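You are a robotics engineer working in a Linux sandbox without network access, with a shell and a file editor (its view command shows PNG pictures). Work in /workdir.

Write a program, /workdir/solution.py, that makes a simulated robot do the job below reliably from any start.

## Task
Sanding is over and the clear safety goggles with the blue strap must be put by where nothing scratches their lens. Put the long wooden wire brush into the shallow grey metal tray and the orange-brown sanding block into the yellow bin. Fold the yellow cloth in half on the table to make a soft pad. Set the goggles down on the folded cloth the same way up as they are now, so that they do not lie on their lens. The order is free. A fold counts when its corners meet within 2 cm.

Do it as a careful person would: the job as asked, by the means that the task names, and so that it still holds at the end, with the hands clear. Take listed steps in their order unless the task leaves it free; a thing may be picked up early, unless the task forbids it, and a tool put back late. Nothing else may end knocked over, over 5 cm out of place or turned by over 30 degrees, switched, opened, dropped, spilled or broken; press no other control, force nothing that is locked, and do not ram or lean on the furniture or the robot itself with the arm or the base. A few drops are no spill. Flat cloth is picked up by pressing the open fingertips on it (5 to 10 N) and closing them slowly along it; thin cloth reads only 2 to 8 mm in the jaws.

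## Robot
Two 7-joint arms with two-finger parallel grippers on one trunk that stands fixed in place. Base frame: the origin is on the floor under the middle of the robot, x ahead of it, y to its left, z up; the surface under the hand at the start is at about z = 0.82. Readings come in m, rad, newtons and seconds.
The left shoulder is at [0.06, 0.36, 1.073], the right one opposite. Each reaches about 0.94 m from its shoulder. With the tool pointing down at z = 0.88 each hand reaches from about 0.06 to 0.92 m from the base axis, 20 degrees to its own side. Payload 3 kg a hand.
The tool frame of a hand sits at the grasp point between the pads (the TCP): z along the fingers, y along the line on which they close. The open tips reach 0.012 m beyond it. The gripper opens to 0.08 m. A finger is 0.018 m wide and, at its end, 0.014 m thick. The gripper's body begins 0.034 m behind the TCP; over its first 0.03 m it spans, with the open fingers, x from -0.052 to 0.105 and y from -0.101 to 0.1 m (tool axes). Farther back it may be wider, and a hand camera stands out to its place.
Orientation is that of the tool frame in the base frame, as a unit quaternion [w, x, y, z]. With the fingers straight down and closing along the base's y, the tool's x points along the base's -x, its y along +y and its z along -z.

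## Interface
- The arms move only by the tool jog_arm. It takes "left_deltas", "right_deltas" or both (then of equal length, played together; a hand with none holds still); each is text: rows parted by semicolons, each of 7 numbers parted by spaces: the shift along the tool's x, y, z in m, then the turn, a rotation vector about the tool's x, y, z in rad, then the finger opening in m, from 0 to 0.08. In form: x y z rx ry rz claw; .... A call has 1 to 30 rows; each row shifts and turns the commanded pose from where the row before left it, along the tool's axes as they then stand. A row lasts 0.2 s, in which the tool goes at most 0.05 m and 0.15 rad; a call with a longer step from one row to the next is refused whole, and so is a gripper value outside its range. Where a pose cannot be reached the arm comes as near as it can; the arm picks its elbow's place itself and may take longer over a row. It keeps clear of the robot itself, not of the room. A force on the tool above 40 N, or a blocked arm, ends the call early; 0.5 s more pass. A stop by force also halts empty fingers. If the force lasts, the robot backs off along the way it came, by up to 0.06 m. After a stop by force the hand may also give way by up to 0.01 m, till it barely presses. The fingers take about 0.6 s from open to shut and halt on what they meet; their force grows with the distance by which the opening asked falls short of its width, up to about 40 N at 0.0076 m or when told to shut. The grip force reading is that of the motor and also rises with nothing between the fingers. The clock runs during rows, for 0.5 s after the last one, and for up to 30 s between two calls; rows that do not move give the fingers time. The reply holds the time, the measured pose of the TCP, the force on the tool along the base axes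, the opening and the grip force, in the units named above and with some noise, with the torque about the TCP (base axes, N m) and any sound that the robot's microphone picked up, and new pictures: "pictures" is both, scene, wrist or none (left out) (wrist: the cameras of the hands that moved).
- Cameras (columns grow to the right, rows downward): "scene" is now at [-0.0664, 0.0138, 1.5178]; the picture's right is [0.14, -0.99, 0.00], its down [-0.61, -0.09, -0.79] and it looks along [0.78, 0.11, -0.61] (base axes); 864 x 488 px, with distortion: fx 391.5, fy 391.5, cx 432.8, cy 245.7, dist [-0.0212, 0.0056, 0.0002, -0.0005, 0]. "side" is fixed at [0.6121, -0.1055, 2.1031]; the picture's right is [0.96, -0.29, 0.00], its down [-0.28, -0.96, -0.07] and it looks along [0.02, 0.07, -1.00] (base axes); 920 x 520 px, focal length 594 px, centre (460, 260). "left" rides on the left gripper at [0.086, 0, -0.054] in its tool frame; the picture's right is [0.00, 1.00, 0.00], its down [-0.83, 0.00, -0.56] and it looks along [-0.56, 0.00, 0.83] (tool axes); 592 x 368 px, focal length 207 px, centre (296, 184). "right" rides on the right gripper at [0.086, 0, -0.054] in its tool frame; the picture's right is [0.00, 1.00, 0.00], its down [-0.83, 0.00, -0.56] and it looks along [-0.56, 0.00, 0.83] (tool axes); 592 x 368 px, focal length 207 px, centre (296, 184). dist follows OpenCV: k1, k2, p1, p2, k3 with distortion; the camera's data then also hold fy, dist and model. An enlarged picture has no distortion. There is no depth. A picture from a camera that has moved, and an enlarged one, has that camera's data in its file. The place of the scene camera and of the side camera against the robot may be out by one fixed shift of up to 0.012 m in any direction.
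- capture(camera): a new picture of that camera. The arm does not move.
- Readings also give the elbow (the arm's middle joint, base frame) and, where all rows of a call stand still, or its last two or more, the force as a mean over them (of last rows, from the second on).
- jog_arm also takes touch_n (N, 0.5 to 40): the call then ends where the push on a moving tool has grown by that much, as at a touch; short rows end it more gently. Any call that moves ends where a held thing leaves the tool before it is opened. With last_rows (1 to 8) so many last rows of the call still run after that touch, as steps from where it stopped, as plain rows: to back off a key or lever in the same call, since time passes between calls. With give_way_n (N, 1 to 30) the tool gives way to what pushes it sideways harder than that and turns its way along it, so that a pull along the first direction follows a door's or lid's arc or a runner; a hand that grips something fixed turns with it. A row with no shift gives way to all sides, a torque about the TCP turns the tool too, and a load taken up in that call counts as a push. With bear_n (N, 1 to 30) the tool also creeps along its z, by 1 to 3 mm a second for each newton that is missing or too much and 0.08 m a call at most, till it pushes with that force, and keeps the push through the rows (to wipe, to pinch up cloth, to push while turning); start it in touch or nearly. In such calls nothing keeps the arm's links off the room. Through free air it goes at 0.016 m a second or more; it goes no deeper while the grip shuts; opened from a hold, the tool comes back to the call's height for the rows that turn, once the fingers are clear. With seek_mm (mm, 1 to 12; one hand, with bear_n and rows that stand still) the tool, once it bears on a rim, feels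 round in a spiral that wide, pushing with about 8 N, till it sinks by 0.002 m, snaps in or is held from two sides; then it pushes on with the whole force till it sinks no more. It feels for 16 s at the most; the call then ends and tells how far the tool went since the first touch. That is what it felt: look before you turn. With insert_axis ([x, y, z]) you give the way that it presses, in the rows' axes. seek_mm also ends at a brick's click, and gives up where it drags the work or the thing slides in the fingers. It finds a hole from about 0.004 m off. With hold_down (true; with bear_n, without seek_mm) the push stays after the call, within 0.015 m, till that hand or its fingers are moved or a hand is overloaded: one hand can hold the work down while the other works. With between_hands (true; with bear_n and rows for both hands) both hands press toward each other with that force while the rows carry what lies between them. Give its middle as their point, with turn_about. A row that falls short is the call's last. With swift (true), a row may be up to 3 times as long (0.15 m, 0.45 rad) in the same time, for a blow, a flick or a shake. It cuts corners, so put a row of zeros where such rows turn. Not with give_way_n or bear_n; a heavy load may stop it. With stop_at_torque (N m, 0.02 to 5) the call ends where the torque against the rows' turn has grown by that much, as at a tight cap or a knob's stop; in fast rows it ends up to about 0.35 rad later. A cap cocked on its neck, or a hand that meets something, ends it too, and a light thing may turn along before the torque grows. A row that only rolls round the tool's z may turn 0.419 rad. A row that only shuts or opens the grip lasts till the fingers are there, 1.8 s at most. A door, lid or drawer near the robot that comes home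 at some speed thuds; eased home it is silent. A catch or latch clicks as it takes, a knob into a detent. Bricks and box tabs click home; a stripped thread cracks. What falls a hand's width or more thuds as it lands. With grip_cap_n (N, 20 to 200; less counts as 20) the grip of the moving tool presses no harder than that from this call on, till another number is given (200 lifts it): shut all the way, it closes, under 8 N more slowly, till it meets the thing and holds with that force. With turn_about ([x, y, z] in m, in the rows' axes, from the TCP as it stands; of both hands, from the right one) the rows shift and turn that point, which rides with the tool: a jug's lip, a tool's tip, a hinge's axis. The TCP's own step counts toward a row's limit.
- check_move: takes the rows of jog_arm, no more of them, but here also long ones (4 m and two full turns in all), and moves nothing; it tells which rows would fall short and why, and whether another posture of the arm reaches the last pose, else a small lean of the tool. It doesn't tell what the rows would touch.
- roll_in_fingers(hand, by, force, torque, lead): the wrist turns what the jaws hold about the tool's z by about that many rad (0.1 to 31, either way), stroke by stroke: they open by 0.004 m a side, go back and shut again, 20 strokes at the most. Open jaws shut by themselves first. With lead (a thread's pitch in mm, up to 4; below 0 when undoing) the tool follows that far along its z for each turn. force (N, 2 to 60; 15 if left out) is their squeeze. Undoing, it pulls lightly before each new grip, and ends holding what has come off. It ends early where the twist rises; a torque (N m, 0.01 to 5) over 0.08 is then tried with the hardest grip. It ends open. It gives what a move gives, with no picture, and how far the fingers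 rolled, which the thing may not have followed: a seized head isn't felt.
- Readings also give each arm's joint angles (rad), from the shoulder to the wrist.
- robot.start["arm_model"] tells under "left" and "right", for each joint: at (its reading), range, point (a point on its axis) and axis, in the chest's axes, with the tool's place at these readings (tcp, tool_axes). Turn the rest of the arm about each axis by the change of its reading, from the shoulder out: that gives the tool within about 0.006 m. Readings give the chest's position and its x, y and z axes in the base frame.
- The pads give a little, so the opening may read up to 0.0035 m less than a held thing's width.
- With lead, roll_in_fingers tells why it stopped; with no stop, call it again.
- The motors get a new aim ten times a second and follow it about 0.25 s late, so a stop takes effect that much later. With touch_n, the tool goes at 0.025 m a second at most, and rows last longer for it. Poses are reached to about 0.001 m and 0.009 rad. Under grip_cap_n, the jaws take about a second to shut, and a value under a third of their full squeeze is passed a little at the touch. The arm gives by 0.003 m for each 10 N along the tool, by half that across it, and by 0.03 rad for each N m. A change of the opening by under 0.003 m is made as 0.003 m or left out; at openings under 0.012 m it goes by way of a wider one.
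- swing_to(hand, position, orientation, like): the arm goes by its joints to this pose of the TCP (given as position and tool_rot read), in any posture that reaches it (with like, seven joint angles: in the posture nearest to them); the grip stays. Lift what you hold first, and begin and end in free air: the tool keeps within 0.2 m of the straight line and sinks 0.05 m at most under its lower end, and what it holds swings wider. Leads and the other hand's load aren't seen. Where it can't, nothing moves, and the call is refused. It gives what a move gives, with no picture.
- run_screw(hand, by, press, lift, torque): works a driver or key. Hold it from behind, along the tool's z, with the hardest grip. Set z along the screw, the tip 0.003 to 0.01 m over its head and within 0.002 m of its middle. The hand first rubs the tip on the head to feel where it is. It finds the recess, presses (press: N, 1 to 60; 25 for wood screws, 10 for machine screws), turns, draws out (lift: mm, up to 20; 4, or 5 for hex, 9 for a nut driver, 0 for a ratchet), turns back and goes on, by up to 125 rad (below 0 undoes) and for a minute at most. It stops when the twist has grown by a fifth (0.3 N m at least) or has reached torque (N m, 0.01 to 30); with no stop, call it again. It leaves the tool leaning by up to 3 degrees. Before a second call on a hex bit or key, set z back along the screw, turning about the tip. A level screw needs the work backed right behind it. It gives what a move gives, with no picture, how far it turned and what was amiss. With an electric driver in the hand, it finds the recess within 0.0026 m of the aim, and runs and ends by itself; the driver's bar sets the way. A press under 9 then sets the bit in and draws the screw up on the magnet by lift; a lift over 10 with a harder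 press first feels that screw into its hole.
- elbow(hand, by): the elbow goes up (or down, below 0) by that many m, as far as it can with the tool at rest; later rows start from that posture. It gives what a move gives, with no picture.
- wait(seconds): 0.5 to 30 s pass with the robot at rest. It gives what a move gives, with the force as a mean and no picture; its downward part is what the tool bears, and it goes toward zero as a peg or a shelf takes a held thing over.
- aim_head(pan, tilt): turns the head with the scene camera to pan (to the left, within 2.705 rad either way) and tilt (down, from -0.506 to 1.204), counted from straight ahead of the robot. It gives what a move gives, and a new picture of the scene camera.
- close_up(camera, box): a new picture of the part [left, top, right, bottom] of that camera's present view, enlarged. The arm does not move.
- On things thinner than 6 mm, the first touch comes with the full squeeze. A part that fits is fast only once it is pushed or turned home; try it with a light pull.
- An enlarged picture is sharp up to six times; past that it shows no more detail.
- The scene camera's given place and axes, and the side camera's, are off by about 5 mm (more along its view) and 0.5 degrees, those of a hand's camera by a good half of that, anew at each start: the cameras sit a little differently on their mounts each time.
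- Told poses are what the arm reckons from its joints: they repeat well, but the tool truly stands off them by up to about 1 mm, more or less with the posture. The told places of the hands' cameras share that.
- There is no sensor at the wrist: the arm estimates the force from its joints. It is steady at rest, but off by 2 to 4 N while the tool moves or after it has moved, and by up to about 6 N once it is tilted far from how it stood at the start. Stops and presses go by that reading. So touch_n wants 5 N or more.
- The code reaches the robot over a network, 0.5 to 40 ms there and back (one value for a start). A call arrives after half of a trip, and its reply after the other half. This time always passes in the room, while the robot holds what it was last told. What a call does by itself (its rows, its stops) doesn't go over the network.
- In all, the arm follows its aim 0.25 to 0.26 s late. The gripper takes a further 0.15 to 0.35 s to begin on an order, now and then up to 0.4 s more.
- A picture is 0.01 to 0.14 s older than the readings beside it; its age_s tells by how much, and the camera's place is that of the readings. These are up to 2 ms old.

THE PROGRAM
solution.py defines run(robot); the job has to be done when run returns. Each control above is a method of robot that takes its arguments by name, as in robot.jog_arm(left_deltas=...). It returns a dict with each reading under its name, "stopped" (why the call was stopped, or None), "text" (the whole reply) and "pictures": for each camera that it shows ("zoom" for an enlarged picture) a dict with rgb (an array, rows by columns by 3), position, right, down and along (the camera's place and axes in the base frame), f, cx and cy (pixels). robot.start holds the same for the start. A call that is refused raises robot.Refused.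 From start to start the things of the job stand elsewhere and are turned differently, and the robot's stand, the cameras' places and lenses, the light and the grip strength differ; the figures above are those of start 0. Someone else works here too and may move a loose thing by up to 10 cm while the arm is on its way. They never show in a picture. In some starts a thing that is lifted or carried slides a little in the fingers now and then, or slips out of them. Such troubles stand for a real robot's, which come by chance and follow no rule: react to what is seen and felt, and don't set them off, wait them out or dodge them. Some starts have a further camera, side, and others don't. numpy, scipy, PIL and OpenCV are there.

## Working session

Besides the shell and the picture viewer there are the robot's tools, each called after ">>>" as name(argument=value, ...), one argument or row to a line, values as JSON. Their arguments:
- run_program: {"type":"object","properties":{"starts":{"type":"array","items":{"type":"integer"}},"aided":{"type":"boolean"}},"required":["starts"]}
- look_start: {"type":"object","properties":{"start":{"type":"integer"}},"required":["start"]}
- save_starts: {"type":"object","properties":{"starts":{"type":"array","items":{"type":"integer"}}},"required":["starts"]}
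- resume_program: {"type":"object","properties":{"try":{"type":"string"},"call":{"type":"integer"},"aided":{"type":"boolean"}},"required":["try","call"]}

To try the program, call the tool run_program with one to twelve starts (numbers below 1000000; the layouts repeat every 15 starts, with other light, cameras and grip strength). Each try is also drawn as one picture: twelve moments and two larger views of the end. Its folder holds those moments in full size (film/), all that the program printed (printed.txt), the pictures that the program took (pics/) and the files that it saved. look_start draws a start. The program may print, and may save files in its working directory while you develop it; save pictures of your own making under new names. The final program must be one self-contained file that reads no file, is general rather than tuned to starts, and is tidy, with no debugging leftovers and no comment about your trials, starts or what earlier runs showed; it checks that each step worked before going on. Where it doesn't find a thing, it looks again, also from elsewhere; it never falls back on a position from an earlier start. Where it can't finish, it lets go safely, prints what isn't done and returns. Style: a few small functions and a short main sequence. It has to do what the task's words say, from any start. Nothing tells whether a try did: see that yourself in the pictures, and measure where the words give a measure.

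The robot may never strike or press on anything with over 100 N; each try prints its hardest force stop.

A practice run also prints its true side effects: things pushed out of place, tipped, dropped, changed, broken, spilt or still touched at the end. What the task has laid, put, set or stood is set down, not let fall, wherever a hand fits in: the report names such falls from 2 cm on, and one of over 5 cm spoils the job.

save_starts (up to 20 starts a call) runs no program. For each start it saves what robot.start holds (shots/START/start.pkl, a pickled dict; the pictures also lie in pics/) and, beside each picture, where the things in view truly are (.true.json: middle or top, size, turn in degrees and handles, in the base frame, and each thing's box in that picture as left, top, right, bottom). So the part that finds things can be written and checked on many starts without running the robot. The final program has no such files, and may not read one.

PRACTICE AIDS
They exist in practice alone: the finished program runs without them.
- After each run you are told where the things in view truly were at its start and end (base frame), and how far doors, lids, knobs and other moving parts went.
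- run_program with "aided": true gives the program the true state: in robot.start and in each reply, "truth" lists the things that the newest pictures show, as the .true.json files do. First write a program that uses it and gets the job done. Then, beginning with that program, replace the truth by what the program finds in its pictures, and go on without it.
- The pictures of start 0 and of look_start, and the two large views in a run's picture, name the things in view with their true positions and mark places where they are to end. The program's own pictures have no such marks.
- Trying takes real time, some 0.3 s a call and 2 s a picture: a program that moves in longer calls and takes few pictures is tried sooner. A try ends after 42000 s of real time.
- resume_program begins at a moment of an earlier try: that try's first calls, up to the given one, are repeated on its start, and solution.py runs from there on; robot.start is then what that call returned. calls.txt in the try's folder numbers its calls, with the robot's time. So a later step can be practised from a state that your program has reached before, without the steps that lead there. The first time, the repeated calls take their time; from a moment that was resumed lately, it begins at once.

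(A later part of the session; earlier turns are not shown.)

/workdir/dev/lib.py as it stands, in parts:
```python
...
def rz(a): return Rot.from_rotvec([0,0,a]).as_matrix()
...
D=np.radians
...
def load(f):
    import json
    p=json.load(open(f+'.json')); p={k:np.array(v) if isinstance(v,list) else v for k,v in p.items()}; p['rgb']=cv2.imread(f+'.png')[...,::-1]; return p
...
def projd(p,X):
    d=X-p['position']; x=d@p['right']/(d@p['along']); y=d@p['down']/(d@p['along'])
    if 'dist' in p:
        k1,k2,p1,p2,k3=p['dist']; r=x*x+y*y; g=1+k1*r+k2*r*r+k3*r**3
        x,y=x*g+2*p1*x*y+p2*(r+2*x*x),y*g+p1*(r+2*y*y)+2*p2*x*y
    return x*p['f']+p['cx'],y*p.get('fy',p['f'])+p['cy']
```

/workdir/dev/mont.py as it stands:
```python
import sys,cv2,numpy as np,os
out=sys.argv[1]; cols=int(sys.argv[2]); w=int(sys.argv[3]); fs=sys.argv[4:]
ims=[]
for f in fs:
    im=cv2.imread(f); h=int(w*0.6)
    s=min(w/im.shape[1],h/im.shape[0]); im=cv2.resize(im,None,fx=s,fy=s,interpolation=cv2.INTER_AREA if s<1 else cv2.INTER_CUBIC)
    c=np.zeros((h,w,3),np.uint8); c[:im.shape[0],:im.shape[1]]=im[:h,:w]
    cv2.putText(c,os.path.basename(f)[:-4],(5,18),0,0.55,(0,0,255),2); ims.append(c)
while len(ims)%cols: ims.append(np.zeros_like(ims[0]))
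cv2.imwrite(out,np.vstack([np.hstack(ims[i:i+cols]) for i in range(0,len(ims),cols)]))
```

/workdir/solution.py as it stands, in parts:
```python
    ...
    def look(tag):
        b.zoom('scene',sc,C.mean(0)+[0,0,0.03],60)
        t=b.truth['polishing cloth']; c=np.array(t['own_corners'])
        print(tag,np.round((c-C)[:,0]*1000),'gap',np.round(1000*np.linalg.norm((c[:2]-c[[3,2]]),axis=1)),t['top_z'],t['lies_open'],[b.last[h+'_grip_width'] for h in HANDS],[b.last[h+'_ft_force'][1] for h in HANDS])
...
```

View /tmp/m.jpg

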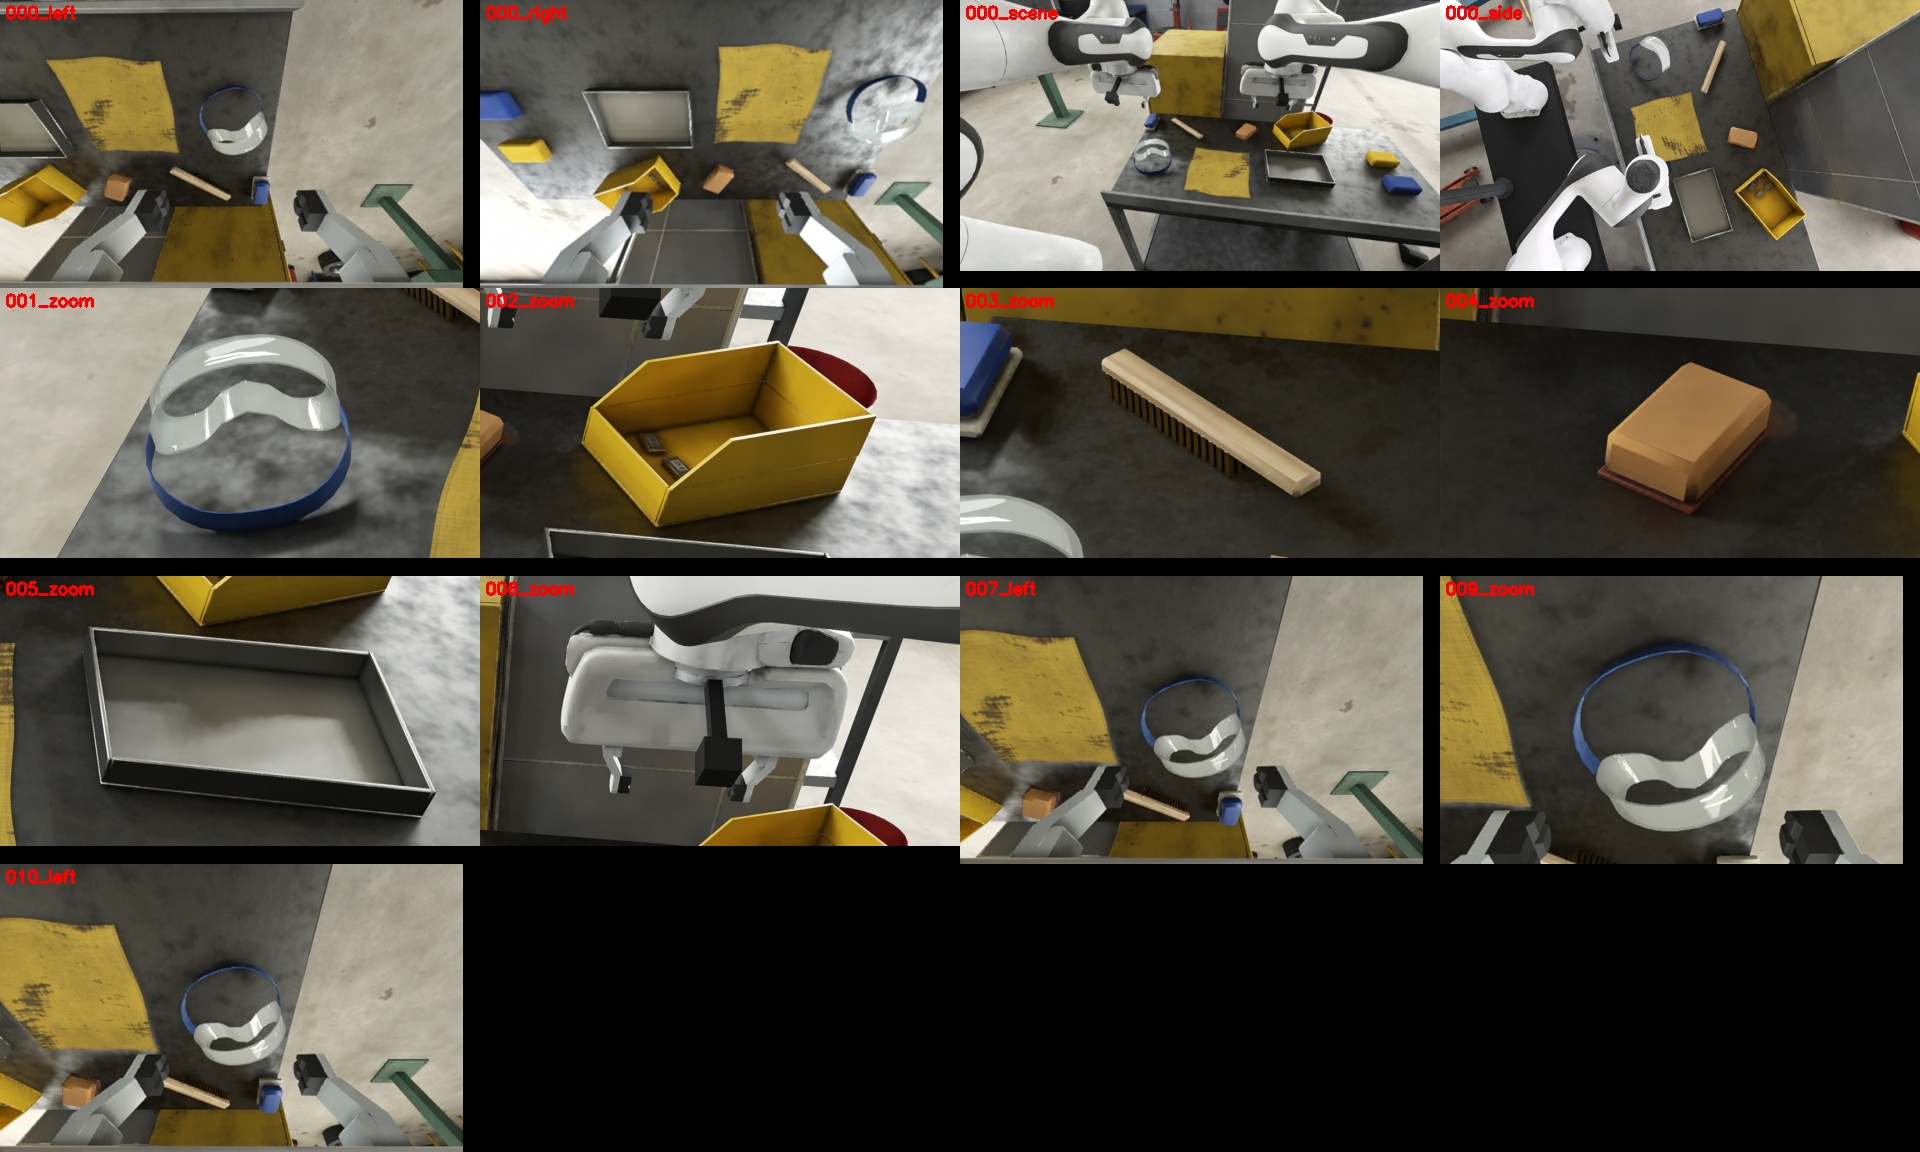

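```bash
cd /workdir && cat runs/009_start20/printed.txt | head -20; cat runs/009_start20/calls.txt | cut -c1-200; python3 dev/mont.py /tmp/m.jpg 3 600 $(ls runs/009_start20/pics/*.png | grep -v 000_ | head -9)
```

```text
st 0.004 w 0.075
closed [-22. -24.  28.  39.] gap [202. 211.] 0.842 0.87 [0.0026, 0.0077] [-1.6, -0.4]
   stopped: stopped in row 3 (right hand): the held thing left the tool; the commanded pose is now the measured one
lift [-18. -38.  43.  22.] gap [223. 182.] 0.879 0.84 [0.0026, 0.0] [2.1, 0.0]
up [ -29. -117.  168.   17.] gap [218.  40.] 0.863 0.58 [0.0797, 0.0801] [-0.7, -0.7]
1 4.2 s jog_arm
2 6.2 s jog_arm
3 8.8 s jog_arm
4 8.9 s close_up
5 10.0 s jog_arm
6 10.0 s close_up
7 16.5 s jog_arm
8 18.2 s jog_arm
9 19.9 s jog_arm
10 19.9 s close_up
```

View /tmp/m.jpg

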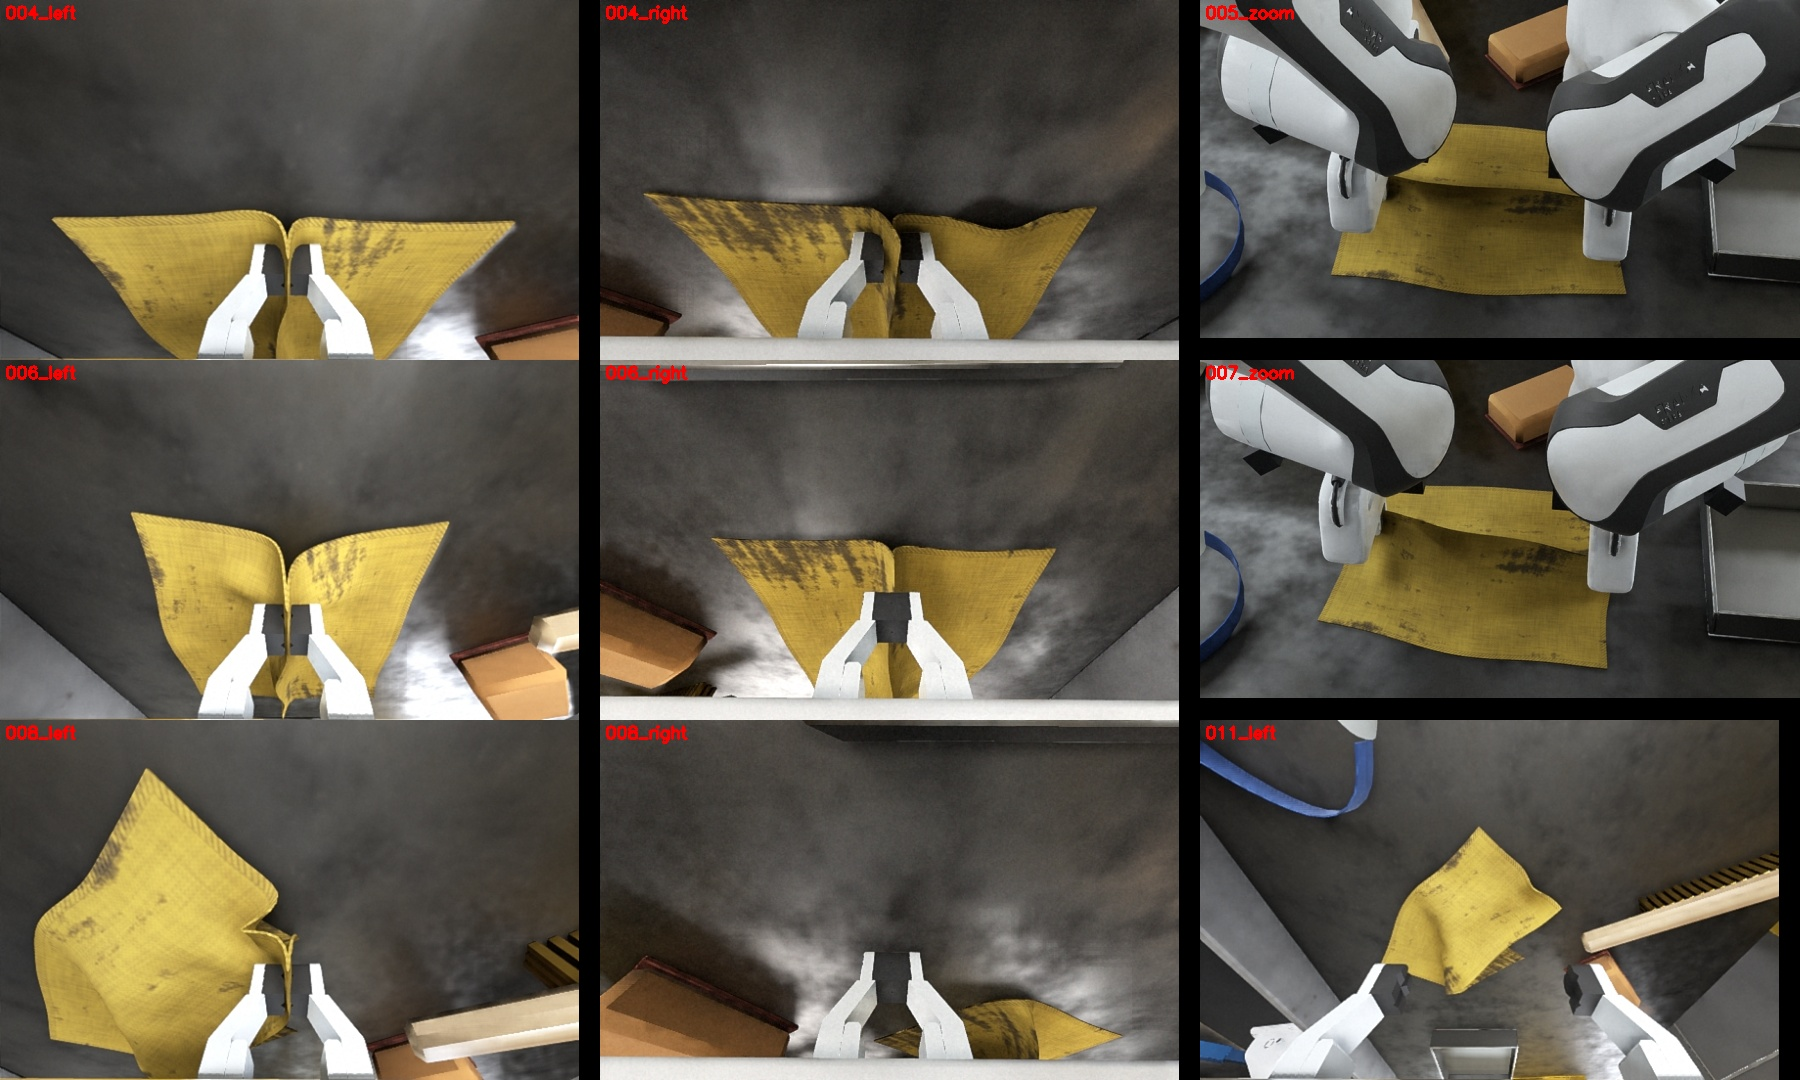

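```bash
cd /workdir && cat > /tmp/a.py <<'E'
import sys; sys.path.insert(0,'/workdir/dev')
from lib import *
import json
def rect(p,c,yaw,z,half=0.1,px=0.0004):
    X,Y=np.meshgrid(np.arange(-half,half,px),np.arange(half,-half,-px))
    P=np.stack([X,Y,X*0+z],-1)@rz(D(yaw)).T+[c[0],c[1],0]
    u,v=projd(p,P); im=cv2.remap(p['rgb'][...,::-1].copy(),u.astype('f4'),v.astype('f4'),1)
    for k in np.arange(-half,half,0.02):
        i=int(round((k+half)/px)); col=(0,0,255) if abs(k)<1e-6 else (0,160,0)
        im[i,::3]=col; im[::3,i]=col
    return im
rows=[]
for f,s in (('runs/002_start0/pics/009_zoom',0),('shots/2/pics/000_left',2),('shots/12/pics/000_left',12)):
    g=[t for t in json.load(open(f'shots/{s}/pics/000_scene.true.json'))['things'] if 'gogg' in t['name']][0]
    p=load(f)
    rows.append(np.hstack([rect(p,g['centre'],g['yaw'],z) for z in (0.825,0.86,0.893)]))
cv2.imwrite('/tmp/m.jpg',np.vstack(rows))
E
python3 /tmp/a.py
```

```text
(no output)
```

View /tmp/m.jpg

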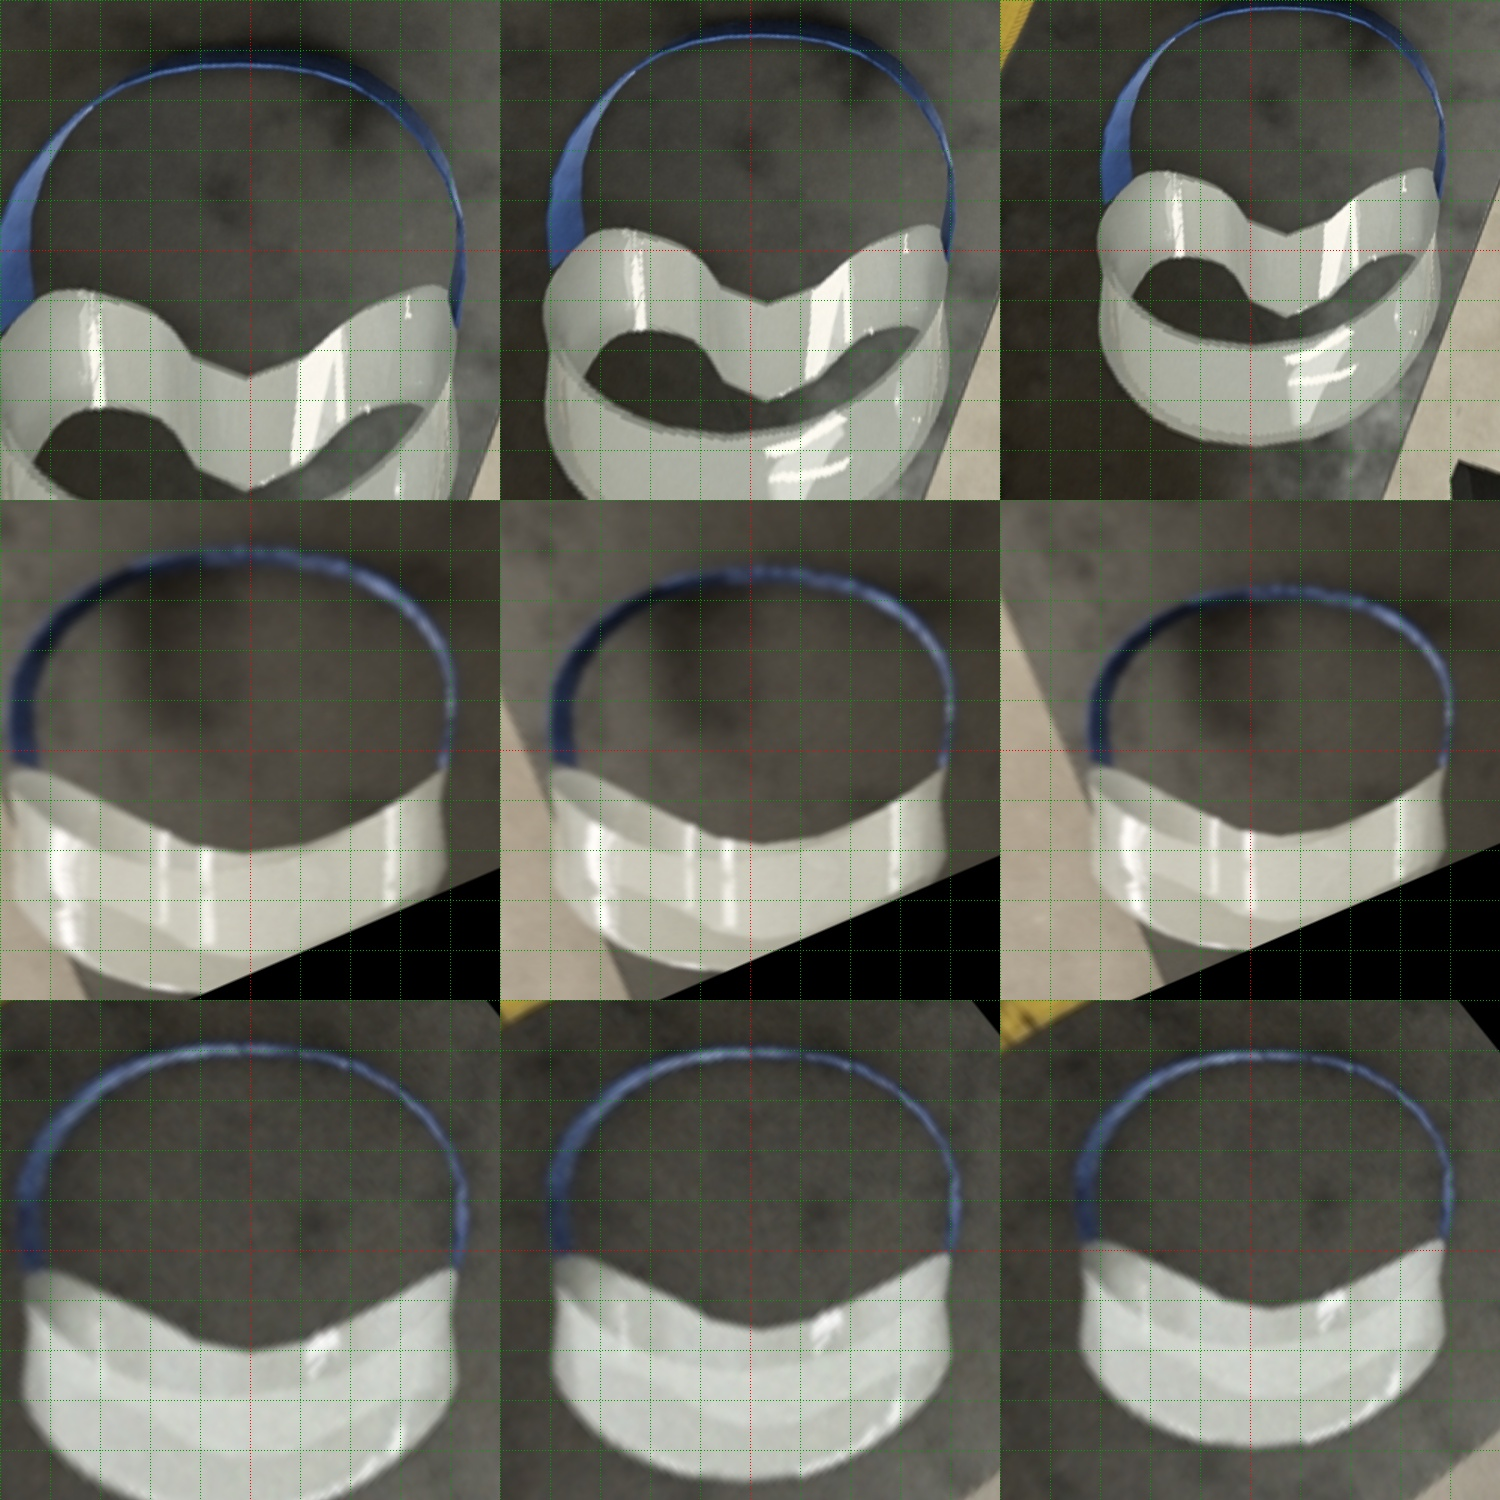

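```bash
cd /workdir
cat > /tmp/a.py <<'E'
import sys; sys.path.insert(0,'/workdir/dev')
from lib import *
import json,glob
import matplotlib
E
python3 /tmp/a.py; cat > /tmp/a.py <<'E'
import sys; sys.path.insert(0,'/workdir/dev')
from lib import *
import json,glob
def things(s):
    T={}
    for f in glob.glob(f'shots/{s}/pics/*.true.json'):
        for t in json.load(open(f))['things']: T[t['name']]=t
    return T
def samp(p,t,loc):
    P=np.array(loc)@rz(D(t['yaw'] if 'yaw' in t else 0)).T+[t['centre'][0],t['centre'][1],0.82]
    u,v=projd(p,P); H,W=p['rgb'].shape[:2]
    if not ((u>2)&(u<W-2)&(v>2)&(v<(H*0.62 if W<600 else H-2))).all(): return None
    return np.median(p['rgb'][v.round().astype(int),u.round().astype(int)].astype(float),0)
g=lambda a,b,z:[(x,y,z) for x in np.linspace(-a,a,7) for y in np.linspace(-b,b,5)]
for cam in ('scene','left','right'):
  print(cam)
  for s in range(15):
    T=things(s); p=load(f'shots/{s}/pics/000_{cam}'); c=T['body repair table top']['top']
    X,Y=np.meshgrid(np.arange(-0.2,0.28,0.01),np.arange(-0.5,0.55,0.01)); u,v=projd(p,np.stack([X+c[0],Y+c[1],X*0+.82],-1)); H,W=p['rgb'].shape[:2]
    ok=(u>0)&(u<W-1)&(v>0)&(v<H-1); px=p['rgb'][v[ok].astype(int),u[ok].astype(int)].astype(float)+8
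    a0=np.median(np.log(px[:,0]/px[:,1])); b0=np.median(np.log(px[:,1]/px[:,2]))
    o=f'{s:2d} tab {a0:5.2f} {b0:5.2f} {np.median(px[:,1]):3.0f}'
    for n,k,loc in (('block','sanding block',g(.03,.012,.035)),('brush','wire brush',g(.08,.003,.036)),('cloth','polishing cloth',g(.1,.1,0)),('bin','parts bin',g(.04,.06,.06)),('tray','plug tray',g(.08,.04,.004))):
        q=samp(p,T[k],loc)
        o+=f' | {n} '+(' '*15 if q is None else f'{np.log((q[0]+8)/(q[1]+8))-a0:5.2f} {np.log((q[1]+8)/(q[2]+8))-b0:5.2f} {q[0]:3.0f}')
    print(o)
E
python3 /tmp/a.py
```

```text
scene
 0 tab  0.04  0.13  80 | block  0.24  0.33 164 | brush  0.07  0.10 189 | cloth  0.11  0.64 175 | bin  0.31  1.49  86 | tray -0.03 -0.07 121
 1 tab  0.08  0.15  86 | block  0.22  0.31 173 | brush  0.12  0.15 126 | cloth  0.10  0.63 175 | bin  0.22  1.42 103 | tray -0.03 -0.06 130
 2 tab  0.05  0.17  96 | block  0.23  0.32 173 | brush  0.14  0.15 104 | cloth  0.11  0.64 173 | bin  0.36  1.49  87 | tray -0.06 -0.05 153
 3 tab  0.07  0.13  82 | block  0.24  0.32 154 | brush  0.11  0.17  34 | cloth  0.11  0.63 165 | bin  0.30  1.47  84 | tray -0.05 -0.04 130
 4 tab  0.08  0.18  82 | block  0.23  0.33 175 | brush  0.05  0.11 190 | cloth  0.10  0.66 178 | bin  0.23  1.41 126 | tray -0.00  0.04  94
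 5 tab  0.02  0.10  75 | block  0.25  0.33 163 | brush  0.10  0.16 148 | cloth  0.11  0.66 168 | bin  0.36  1.37  81 | tray -0.03 -0.01 112
 6 tab  0.11  0.15 107 | block  0.21  0.31 192 | brush  0.08  0.15 190 | cloth  0.08  0.64 195 | bin  0.29  1.28 110 | tray -0.02 -0.01 135
 7 tab  0.08  0.12  88 | block  0.22  0.36 191 | brush  0.15  0.22 121 | cloth  0.10  0.67 186 | bin  0.30  0.99  98 | tray -0.03 -0.01 161
 8 tab  0.04  0.09  88 | block  0.23  0.34 174 | brush  0.10  0.16 138 | cloth  0.09  0.64 179 | bin  0.27  1.37 109 | tray  0.02  0.05  89
 9 tab  0.08  0.14  96 | block  0.23  0.33 184 | brush  0.09  0.14 192 | cloth  0.11  0.67 192 | bin  0.26  1.36 131 | tray  0.00  0.01 107
10 tab  0.06  0.12  67 | block  0.25  0.34 160 | brush  0.07  0.14 155 | cloth  0.12  0.66 157 | bin  0.24  1.28  85 | tray -0.02 -0.04 132
11 tab  0.08  0.13  61 | block  0.25  0.33 122 | brush  0.09  0.13  95 | cloth  0.10  0.63 138 | bin  0.02  0.15  24 | tray -0.00  0.03  60
12 tab -0.07  0.03  92 | block  0.22  0.34 169 | brush  0.10  0.16 169 | cloth  0.11  0.68 167 | bin  0.34  1.37 104 | tray -0.02 -0.00 135
13 tab  0.08  0.16  83 | block  0.23  0.33 160 | brush  0.07  0.12 184 | cloth  0.09  0.66 177 | bin  0.27  0.92  80 | tray -0.05 -0.07 169
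14 tab  0.05  0.13  75 | block  0.25  0.34 141 | brush  0.08  0.13 152 | cloth  0.12  0.68 146 | bin  0.22  1.36 114 | tray -0.03 -0.05 124
left
 0 tab  0.08  0.19  77 | block                 | brush                 | cloth  0.09  0.63 161 | bin                 | tray                
 1 tab  0.06  0.19  79 | block                 | brush                 | cloth  0.06  0.60 164 | bin                 | tray                
 2 tab  0.14  0.27  69 | block  0.17  0.24 179 | brush                 | cloth                 | bin                 | tray                
 3 tab  0.14  0.21  69 | block  0.21  0.24 154 | brush  0.02  0.04 174 | cloth  0.04  0.60 156 | bin  0.14  1.23 176 | tray                
 4 tab  0.12  0.20  75 | block  0.21  0.30 177 | brush                 | cloth  0.09  0.65 178 | bin                 | tray                
 5 tab  0.03  0.09  95 | block  0.24  0.32 182 | brush                 | cloth  0.12  0.66 172 | bin                 | tray                
 6 tab  0.04  0.11 139 | block  0.20  0.30 255 | brush                 | cloth  0.08  0.61 252 | bin                 | tray                
 7 tab  0.08  0.14  70 | block  0.21  0.32 168 | brush  0.03  0.09 182 | cloth  0.09  0.65 163 | bin                 | tray                
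 8 tab  0.07  0.13  80 | block  0.21  0.31 169 | brush                 | cloth  0.07  0.65 167 | bin                 | tray -0.01 -0.03 134
 9 tab  0.09  0.21  69 | block                 | brush                 | cloth  0.06  0.56 160 | bin                 | tray                
10 tab  0.07  0.15  69 | block                 | brush  0.06  0.11 189 | cloth                 | bin                 | tray                
11 tab  0.10  0.16  76 | block                 | brush                 | cloth  0.08  0.59 180 | bin                 | tray -0.05 -0.06 128
12 tab  0.07  0.14  85 | block  0.19  0.31 178 | brush                 | cloth  0.08  0.64 175 | bin                 | tray                
13 tab  0.12  0.22  75 | block                 | brush                 | cloth  0.06  0.59 200 | bin                 | tray                
14 tab  0.10  0.17  64 | block  0.22  0.31 161 | brush                 | cloth                 | bin                 | tray                
right
 0 tab  0.02  0.10 109 | block                 | brush                 | cloth  0.12  0.65 180 | bin                 | tray -0.01  0.01 132
 1 tab  0.06  0.14 107 | block  0.23  0.32 170 | brush                 | cloth                 | bin                 | tray  0.00  0.03 127
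 2 tab  0.09  0.16 126 | block  0.24  0.36 209 | brush                 | cloth                 | bin  0.36  1.02 101 | tray  0.01  0.05 135
 3 tab  0.03  0.08 110 | block                 | brush  0.05  0.08 211 | cloth                 | bin  0.35  1.40 113 | tray                
 4 tab  0.08  0.13 105 | block  0.23  0.33 185 | brush                 | cloth  0.11  0.67 177 | bin                 | tray  0.01  0.05 130
 5 tab  0.00  0.08 106 | block                 | brush                 | cloth  0.13  0.65 172 | bin                 | tray  0.01  0.02 121
 6 tab  0.04  0.09 119 | block  0.22  0.35 185 | brush                 | cloth  0.10  0.66 182 | bin                 | tray  0.01  0.03 145
 7 tab  0.06  0.12 104 | block  0.22  0.34 199 | brush  0.06  0.10 199 | cloth                 | bin  0.34  1.12 116 | tray                
 8 tab  0.08  0.13  96 | block  0.23  0.34 178 | brush  0.06  0.12 175 | cloth  0.10  0.66 175 | bin                 | tray  0.01  0.03 118
 9 tab  0.04  0.14 108 | block  0.24  0.34 180 | brush  0.09  0.12 182 | cloth                 | bin  0.31  1.32 113 | tray  0.00  0.02 120
10 tab  0.08  0.14  89 | block  0.25  0.35 189 | brush  0.08  0.12 197 | cloth                 | bin                 | tray                
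11 tab  0.06  0.09  94 | block                 | brush                 | cloth  0.13  0.69 179 | bin                 | tray  0.02  0.08  99
12 tab  0.06  0.10 122 | block  0.21  0.35 213 | brush  0.07  0.13 212 | cloth                 | bin  0.29  1.23 140 | tray  0.00  0.06 142
13 tab  0.09  0.13 116 | block                 | brush                 | cloth                 | bin                 | tray                
14 tab  0.03  0.11 110 | block  0.25  0.34 178 | brush                 | cloth                 | bin  0.28  1.43 133 | tray  0.00  0.03 121Traceback (most recent call last):
  File "/tmp/a.py", line 4, in <module>
    import matplotlib
ModuleNotFoundError: No module named 'matplotlib'
```

```bash
mkdir -p /workdir/dev && cd /workdir && cat > dev/p1_shapes.py <<'E'
"""Brush into the tray, block into the bin, cloth folded in half, goggles onto the cloth.

Things are found by fitting their outlines to the hand cameras' pictures. Grips and set-downs
are chosen against a height map of the bench, and each step is checked with a new look.
A thing's place is (x, y, yaw); a hand's pose is (x, y, z, yaw, roll, pitch).
"""
import itertools
from collections import namedtuple

import cv2
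import numpy as np
from scipy.spatial.transform import Rotation

HANDS = ("left", "right")
SIDE = {"left": 1, "right": -1}
TABLE = 0.82
OPEN = 0.08


class Trouble(Exception):
    """A step did not go as planned."""


# ---------------------------------------------------------------- shapes

def combos(*values):
    return np.array(list(itertools.product(*values)), float)


def slab(x, y, bottom, top):
    return combos((-x, x), (-y, y), (bottom, top))


def walls(outline, bottom=None):
    """Upright panels that hang from a line of points, down to the bench or by a given depth."""
    top = np.array(outline, float)
    foot = top * [1, 1, 0] if bottom is None else top - [0, 0, bottom]
    return [np.r_[top[i:i + 2], foot[i:i + 2]] for i in range(len(top) - 1)]


def mirrored(half):
    return [(-x, y, z) for x, y, z in half[::-1]] + list(half)


BLOCK = [np.r_[slab(0.054, 0.032, 0.004, 0.027), slab(0.047, 0.025, 0.027, 0.035)]]
BRUSH = [slab(0.115, 0.014, 0.022, 0.038)]
TRAY_RIM = mirrored([(0, 0.0835, 0.035), (0.1285, 0.0835, 0.035), (0.1285, -0.0835, 0.035), (0, -0.0835, 0.035)])
BIN = walls(mirrored([(0, 0.11, 0.1), (0.075, 0.11, 0.1), (0.075, -0.055, 0.1), (0.075, -0.073, 0.083),
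                      (0.075, -0.092, 0.067), (0.075, -0.11, 0.05), (0, -0.11, 0.05)]))
STRAP = walls(mirrored([(0.016, 0.078, 0.026), (0.044, 0.069, 0.029), (0.066, 0.052, 0.034),
                        (0.079, 0.026, 0.042), (0.079, -0.008, 0.05)]), 0.02)
FRAME = [np.array(mirrored([(0.035, -0.032, 0.077), (0.035, -0.078, 0.077)]))] + [
    combos((side * 0.035, side * 0.08), (-0.07, -0.005), (0, 0.074)) for side in (-1, 1)]
CLOTH = [slab(0.13, 0.13, 0, 0.002)]
PAD = [slab(0.0625, 0.13, 0, 0.006)]

Shape = namedtuple("Shape", "colour coloured solid period least_fit")
SHAPES = {
    "brush": Shape("wood", BRUSH, BRUSH, np.pi, 0.45),
    "block": Shape("orange", BLOCK, BLOCK, np.pi, 0.5),
    "goggles": Shape("blue", STRAP, STRAP + FRAME, 2 * np.pi, 0.2),
    "tray": Shape("bright line", walls(TRAY_RIM, 0.001), walls(TRAY_RIM), np.pi, 0.2),
    "bin": Shape("deep yellow", [np.vstack(BIN)], BIN, 2 * np.pi, 0.6),
    "cloth": Shape("yellow", CLOTH, CLOTH, np.pi / 2, 0.6),
    "pad": Shape("yellow", PAD, PAD, np.pi, 0.6),
}


def turned(points, yaw):
    c, s = np.cos(yaw), np.sin(yaw)
    return np.asarray(points) @ np.array([[c, s, 0], [-s, c, 0], [0, 0, 1]])


def placed(points, place):
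    return turned(points, place[2]) + [place[0], place[1], TABLE]


def wrapped(angle, period=2 * np.pi):
    return (angle + period / 2) % period - period / 2


def fill(image, points, value=1):
    hull = cv2.convexHull(np.round(np.clip(points, -3000, 3000) * 8).astype(np.int32))
    cv2.fillConvexPoly(image, hull, value, shift=3)


def grown(image, cells):
    return cv2.dilate(image, cv2.getStructuringElement(cv2.MORPH_ELLIPSE, (2 * cells + 1,) * 2))

E
cat > dev/p2_see.py <<'E'

# ---------------------------------------------------------------- seeing

COLOURS = {  # ranges of hue (degrees from yellow toward red), chroma and lightness, against the camera's grey
    "wood": ((14, 60), (0.09, 0.33), (-0.3, 9)),
    "orange": ((24, 55), (0.3, 0.9), (-0.55, 9)),
    "yellow": ((-10, 23), (0.4, 1.1), (-1.2, 9)),
    "deep yellow": ((-10, 30), (0.65, 9), (-9, 9)),
    "blue": ((175, 245), (0.17, 9), (-9, 9)),
}


def tints(rgb):
    red, green, blue = np.log(cv2.GaussianBlur(rgb.astype(np.float32), (0, 0), 0.6) + 8).transpose(2, 0, 1)
    return np.dstack([red - green, green - blue, red])


def grey_of(picture):
    """The camera's colour cast and exposure, from the brighter half of its neutral pixels."""
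    pixels = tints(picture["rgb"]).reshape(-1, 3)
    pixels = pixels[np.hypot(pixels[:, 0], pixels[:, 1]) < 0.35]
    return np.median(pixels[pixels[:, 2] > np.median(pixels[:, 2])], axis=0)


def between(values, limits, softness):
    return np.clip(np.minimum(values - limits[0], limits[1] - values) / softness + 0.5, 0, 1)


class View:
    """One undistorted picture, with the parts blanked that the hand and its load hide."""

    def __init__(self, picture, grey, hiding=()):
        self.eye = np.array(picture["position"], float)
        lens = [[picture["f"], 0, picture["cx"]], [0, picture["f"], picture["cy"]], [0, 0, 1]]
        self.camera = np.array(lens) @ np.array([picture["right"], picture["down"], picture["along"]])
        red, yellow, self.light = (tints(picture["rgb"]) - grey).transpose(2, 0, 1).copy()
        self.hue, self.chroma = (np.degrees(np.arctan2(red, yellow)) + 90) % 360 - 90, np.hypot(red, yellow)
        hidden = np.zeros(red.shape, np.uint8)
        for part in hiding:
            rays = (part - self.eye) @ self.camera.T
            fill(hidden, rays[:, :2] / np.maximum(rays[:, 2:], 0.005))
        self.clear = 1 - grown(hidden, 6).astype(np.float32)

    def likeness(self, colour):
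        if colour == "bright line":
            ridge = cv2.morphologyEx(self.light, cv2.MORPH_TOPHAT, np.ones((7, 7)))
            return between(ridge, (0.25, 9), 0.4) * between(self.chroma, (-1, 0.2), 0.1) * self.clear
        hue, chroma, light = COLOURS[colour]
        return (between(self.hue, hue, 8) * between(self.chroma, chroma, chroma[0] / 2)
                * between(self.light, light, 0.4) * self.clear)

    def from_above(self, image, corner, size, z, cell=0.001):
        """The image laid onto the level z, with columns along x and rows along y."""
        plane = np.c_[[cell, 0, 0], [0, cell, 0], np.r_[corner, z] - self.eye]
        return cv2.warpPerspective(image.astype(np.float32), self.camera @ plane, size,
                                   flags=cv2.WARP_INVERSE_MAP | cv2.INTER_LINEAR)

    def outline(self, parts, place, corner, side, z, cell):
        """How from_above shows these parts if they stand at this place."""
        image = np.zeros((side, side), np.uint8)
        for part in parts:
            rays = placed(part, place) - self.eye
            fill(image, (self.eye[:2] + rays[:, :2] * (z - self.eye[2]) / np.minimum(rays[:, 2:], -0.01) - corner) / cell)
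        return image


def search(view, shape, likeness, near, radius, z, cell=0.004):
    """The place within radius of near where the outline covers its colour best, on a coarse grid."""
    half, shift = int(np.abs(np.vstack(shape.coloured)).max() * 1.5 / cell) + 8, int(radius / cell)
    side = 2 * (half + shift) + 1
    colour, clear = (cv2.resize(view.from_above(image, near - (half + shift + 0.375) * cell, (4 * side,) * 2, z, cell / 4),
                                (side, side), interpolation=cv2.INTER_AREA) for image in (likeness, view.clear))
    best = (-1, None)
    for yaw in np.arange(0, shape.period, np.radians(5)):
        inside = view.outline(shape.coloured, (*near, yaw), near - half * cell, 2 * half + 1, z, cell).astype(np.float32)
        union = cv2.matchTemplate(np.dstack([0.3 + 0.7 * clear, colour]), np.dstack([inside, grown(inside, 3) - inside]), cv2.TM_CCORR)
        _, score, _, at = cv2.minMaxLoc(cv2.matchTemplate(colour, inside, cv2.TM_CCORR) / (union + 1))
        if score > best[0]:
            best = (score, np.r_[near + (np.array(at) - shift) * cell, yaw])
    return best[1]


def refine(view, shape, likeness, place, z, cell=0.001):
    """Nudges a place until the outline fits best. Gives the overlap (0 to 1) and the place."""
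    half = int(np.abs(np.vstack(shape.coloured)).max() * 1.5 / cell) + 30
    corner, side = place[:2] - half * cell, 2 * half + 1
    colour, clear = (view.from_above(image, corner, (side, side), z) for image in (likeness, view.clear))

    def draw(at):
        image = view.outline(shape.coloured, at, corner, side, z, cell)
        return image if len(shape.coloured) == 1 else grown(image, 1)

    nearby = np.sum(colour * cv2.dilate(draw(place), np.ones((21, 21))))
    layers = np.dstack([colour, 0.15 + 0.85 * clear])

    def overlap(at):
        inside = draw(at)
        common, area = np.array(cv2.mean(layers, inside)[:2]) * cv2.countNonZero(inside)
        return common / (area + nearby - common + 1)

    best = overlap(place)
    for step in (0.004, 0.002, 0.001, 0.0005):
        for _ in range(12):
            tries = place + step * np.r_[np.eye(3), -np.eye(3)] * [1, 1, 10]
            scores = [overlap(at) for at in tries]
            if max(scores) <= best:
                break
            best, place = max(scores), tries[np.argmax(scores)]
    return best, place


def locate(view, name, near, radius):
    shape = SHAPES[name]
    likeness, z = view.likeness(shape.colour), TABLE + np.vstack(shape.coloured)[:, 2].mean()
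    rough = search(view, shape, likeness, np.array(near[:2], float), radius, z)
    return refine(view, shape, likeness, search(view, shape, likeness, rough[:2], 0.03, z), z)

E
cat > dev/t_see.py <<'E'
import sys,json,glob,time; sys.path.insert(0,'/workdir/dev')
import lib
exec(open('/workdir/dev/p1_shapes.py').read()+open('/workdir/dev/p2_see.py').read())
NAMES={'brush':'wire brush','block':'sanding block','goggles':'safety goggles','tray':'plug tray','bin':'parts bin','cloth':'polishing cloth'}
def things(s):
    T={}
    for f in glob.glob(f'/workdir/shots/{s}/pics/*.true.json'):
        for t in json.load(open(f))['things']: T[t['name']]=t
    return T
def true_place(t):
    return np.array([*t['centre'][:2],np.radians(t.get('yaw',-1))])
if __name__=='__main__':
  rows=[]
  for s,cam in ((12,'left'),(12,'right'),(2,'left'),(6,'left'),(11,'right'),(3,'right')):
    p=lib.load(f'/workdir/shots/{s}/pics/000_{cam}'); v=View(p,grey_of(p)); print(grey_of(p))
    L={c:v.likeness(c) for c in list(COLOURS)+['bright line']}
    a=np.dstack([L['blue'],L['wood'],L['orange']]); b=np.dstack([L['bright line'],L['yellow'],L['deep yellow']])
    rows.append(np.hstack([p['rgb'][...,::-1],a*255,b*255]).astype('u1')[:300])
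  cv2.imwrite('/tmp/m.jpg',np.vstack(rows))
E
python3 dev/t_see.py
```

```text
[0.02589369 0.08150339 5.2477584 ]
[0.01273584 0.03593588 5.413944  ]
[0.05756712 0.10930753 5.2853236 ]
[-1.1396408e-04  1.1873245e-04  5.5693069e+00]
[0.02705956 0.03165364 5.185832  ]
[8.3494186e-04 1.5427113e-02 5.1111751e+00]
```

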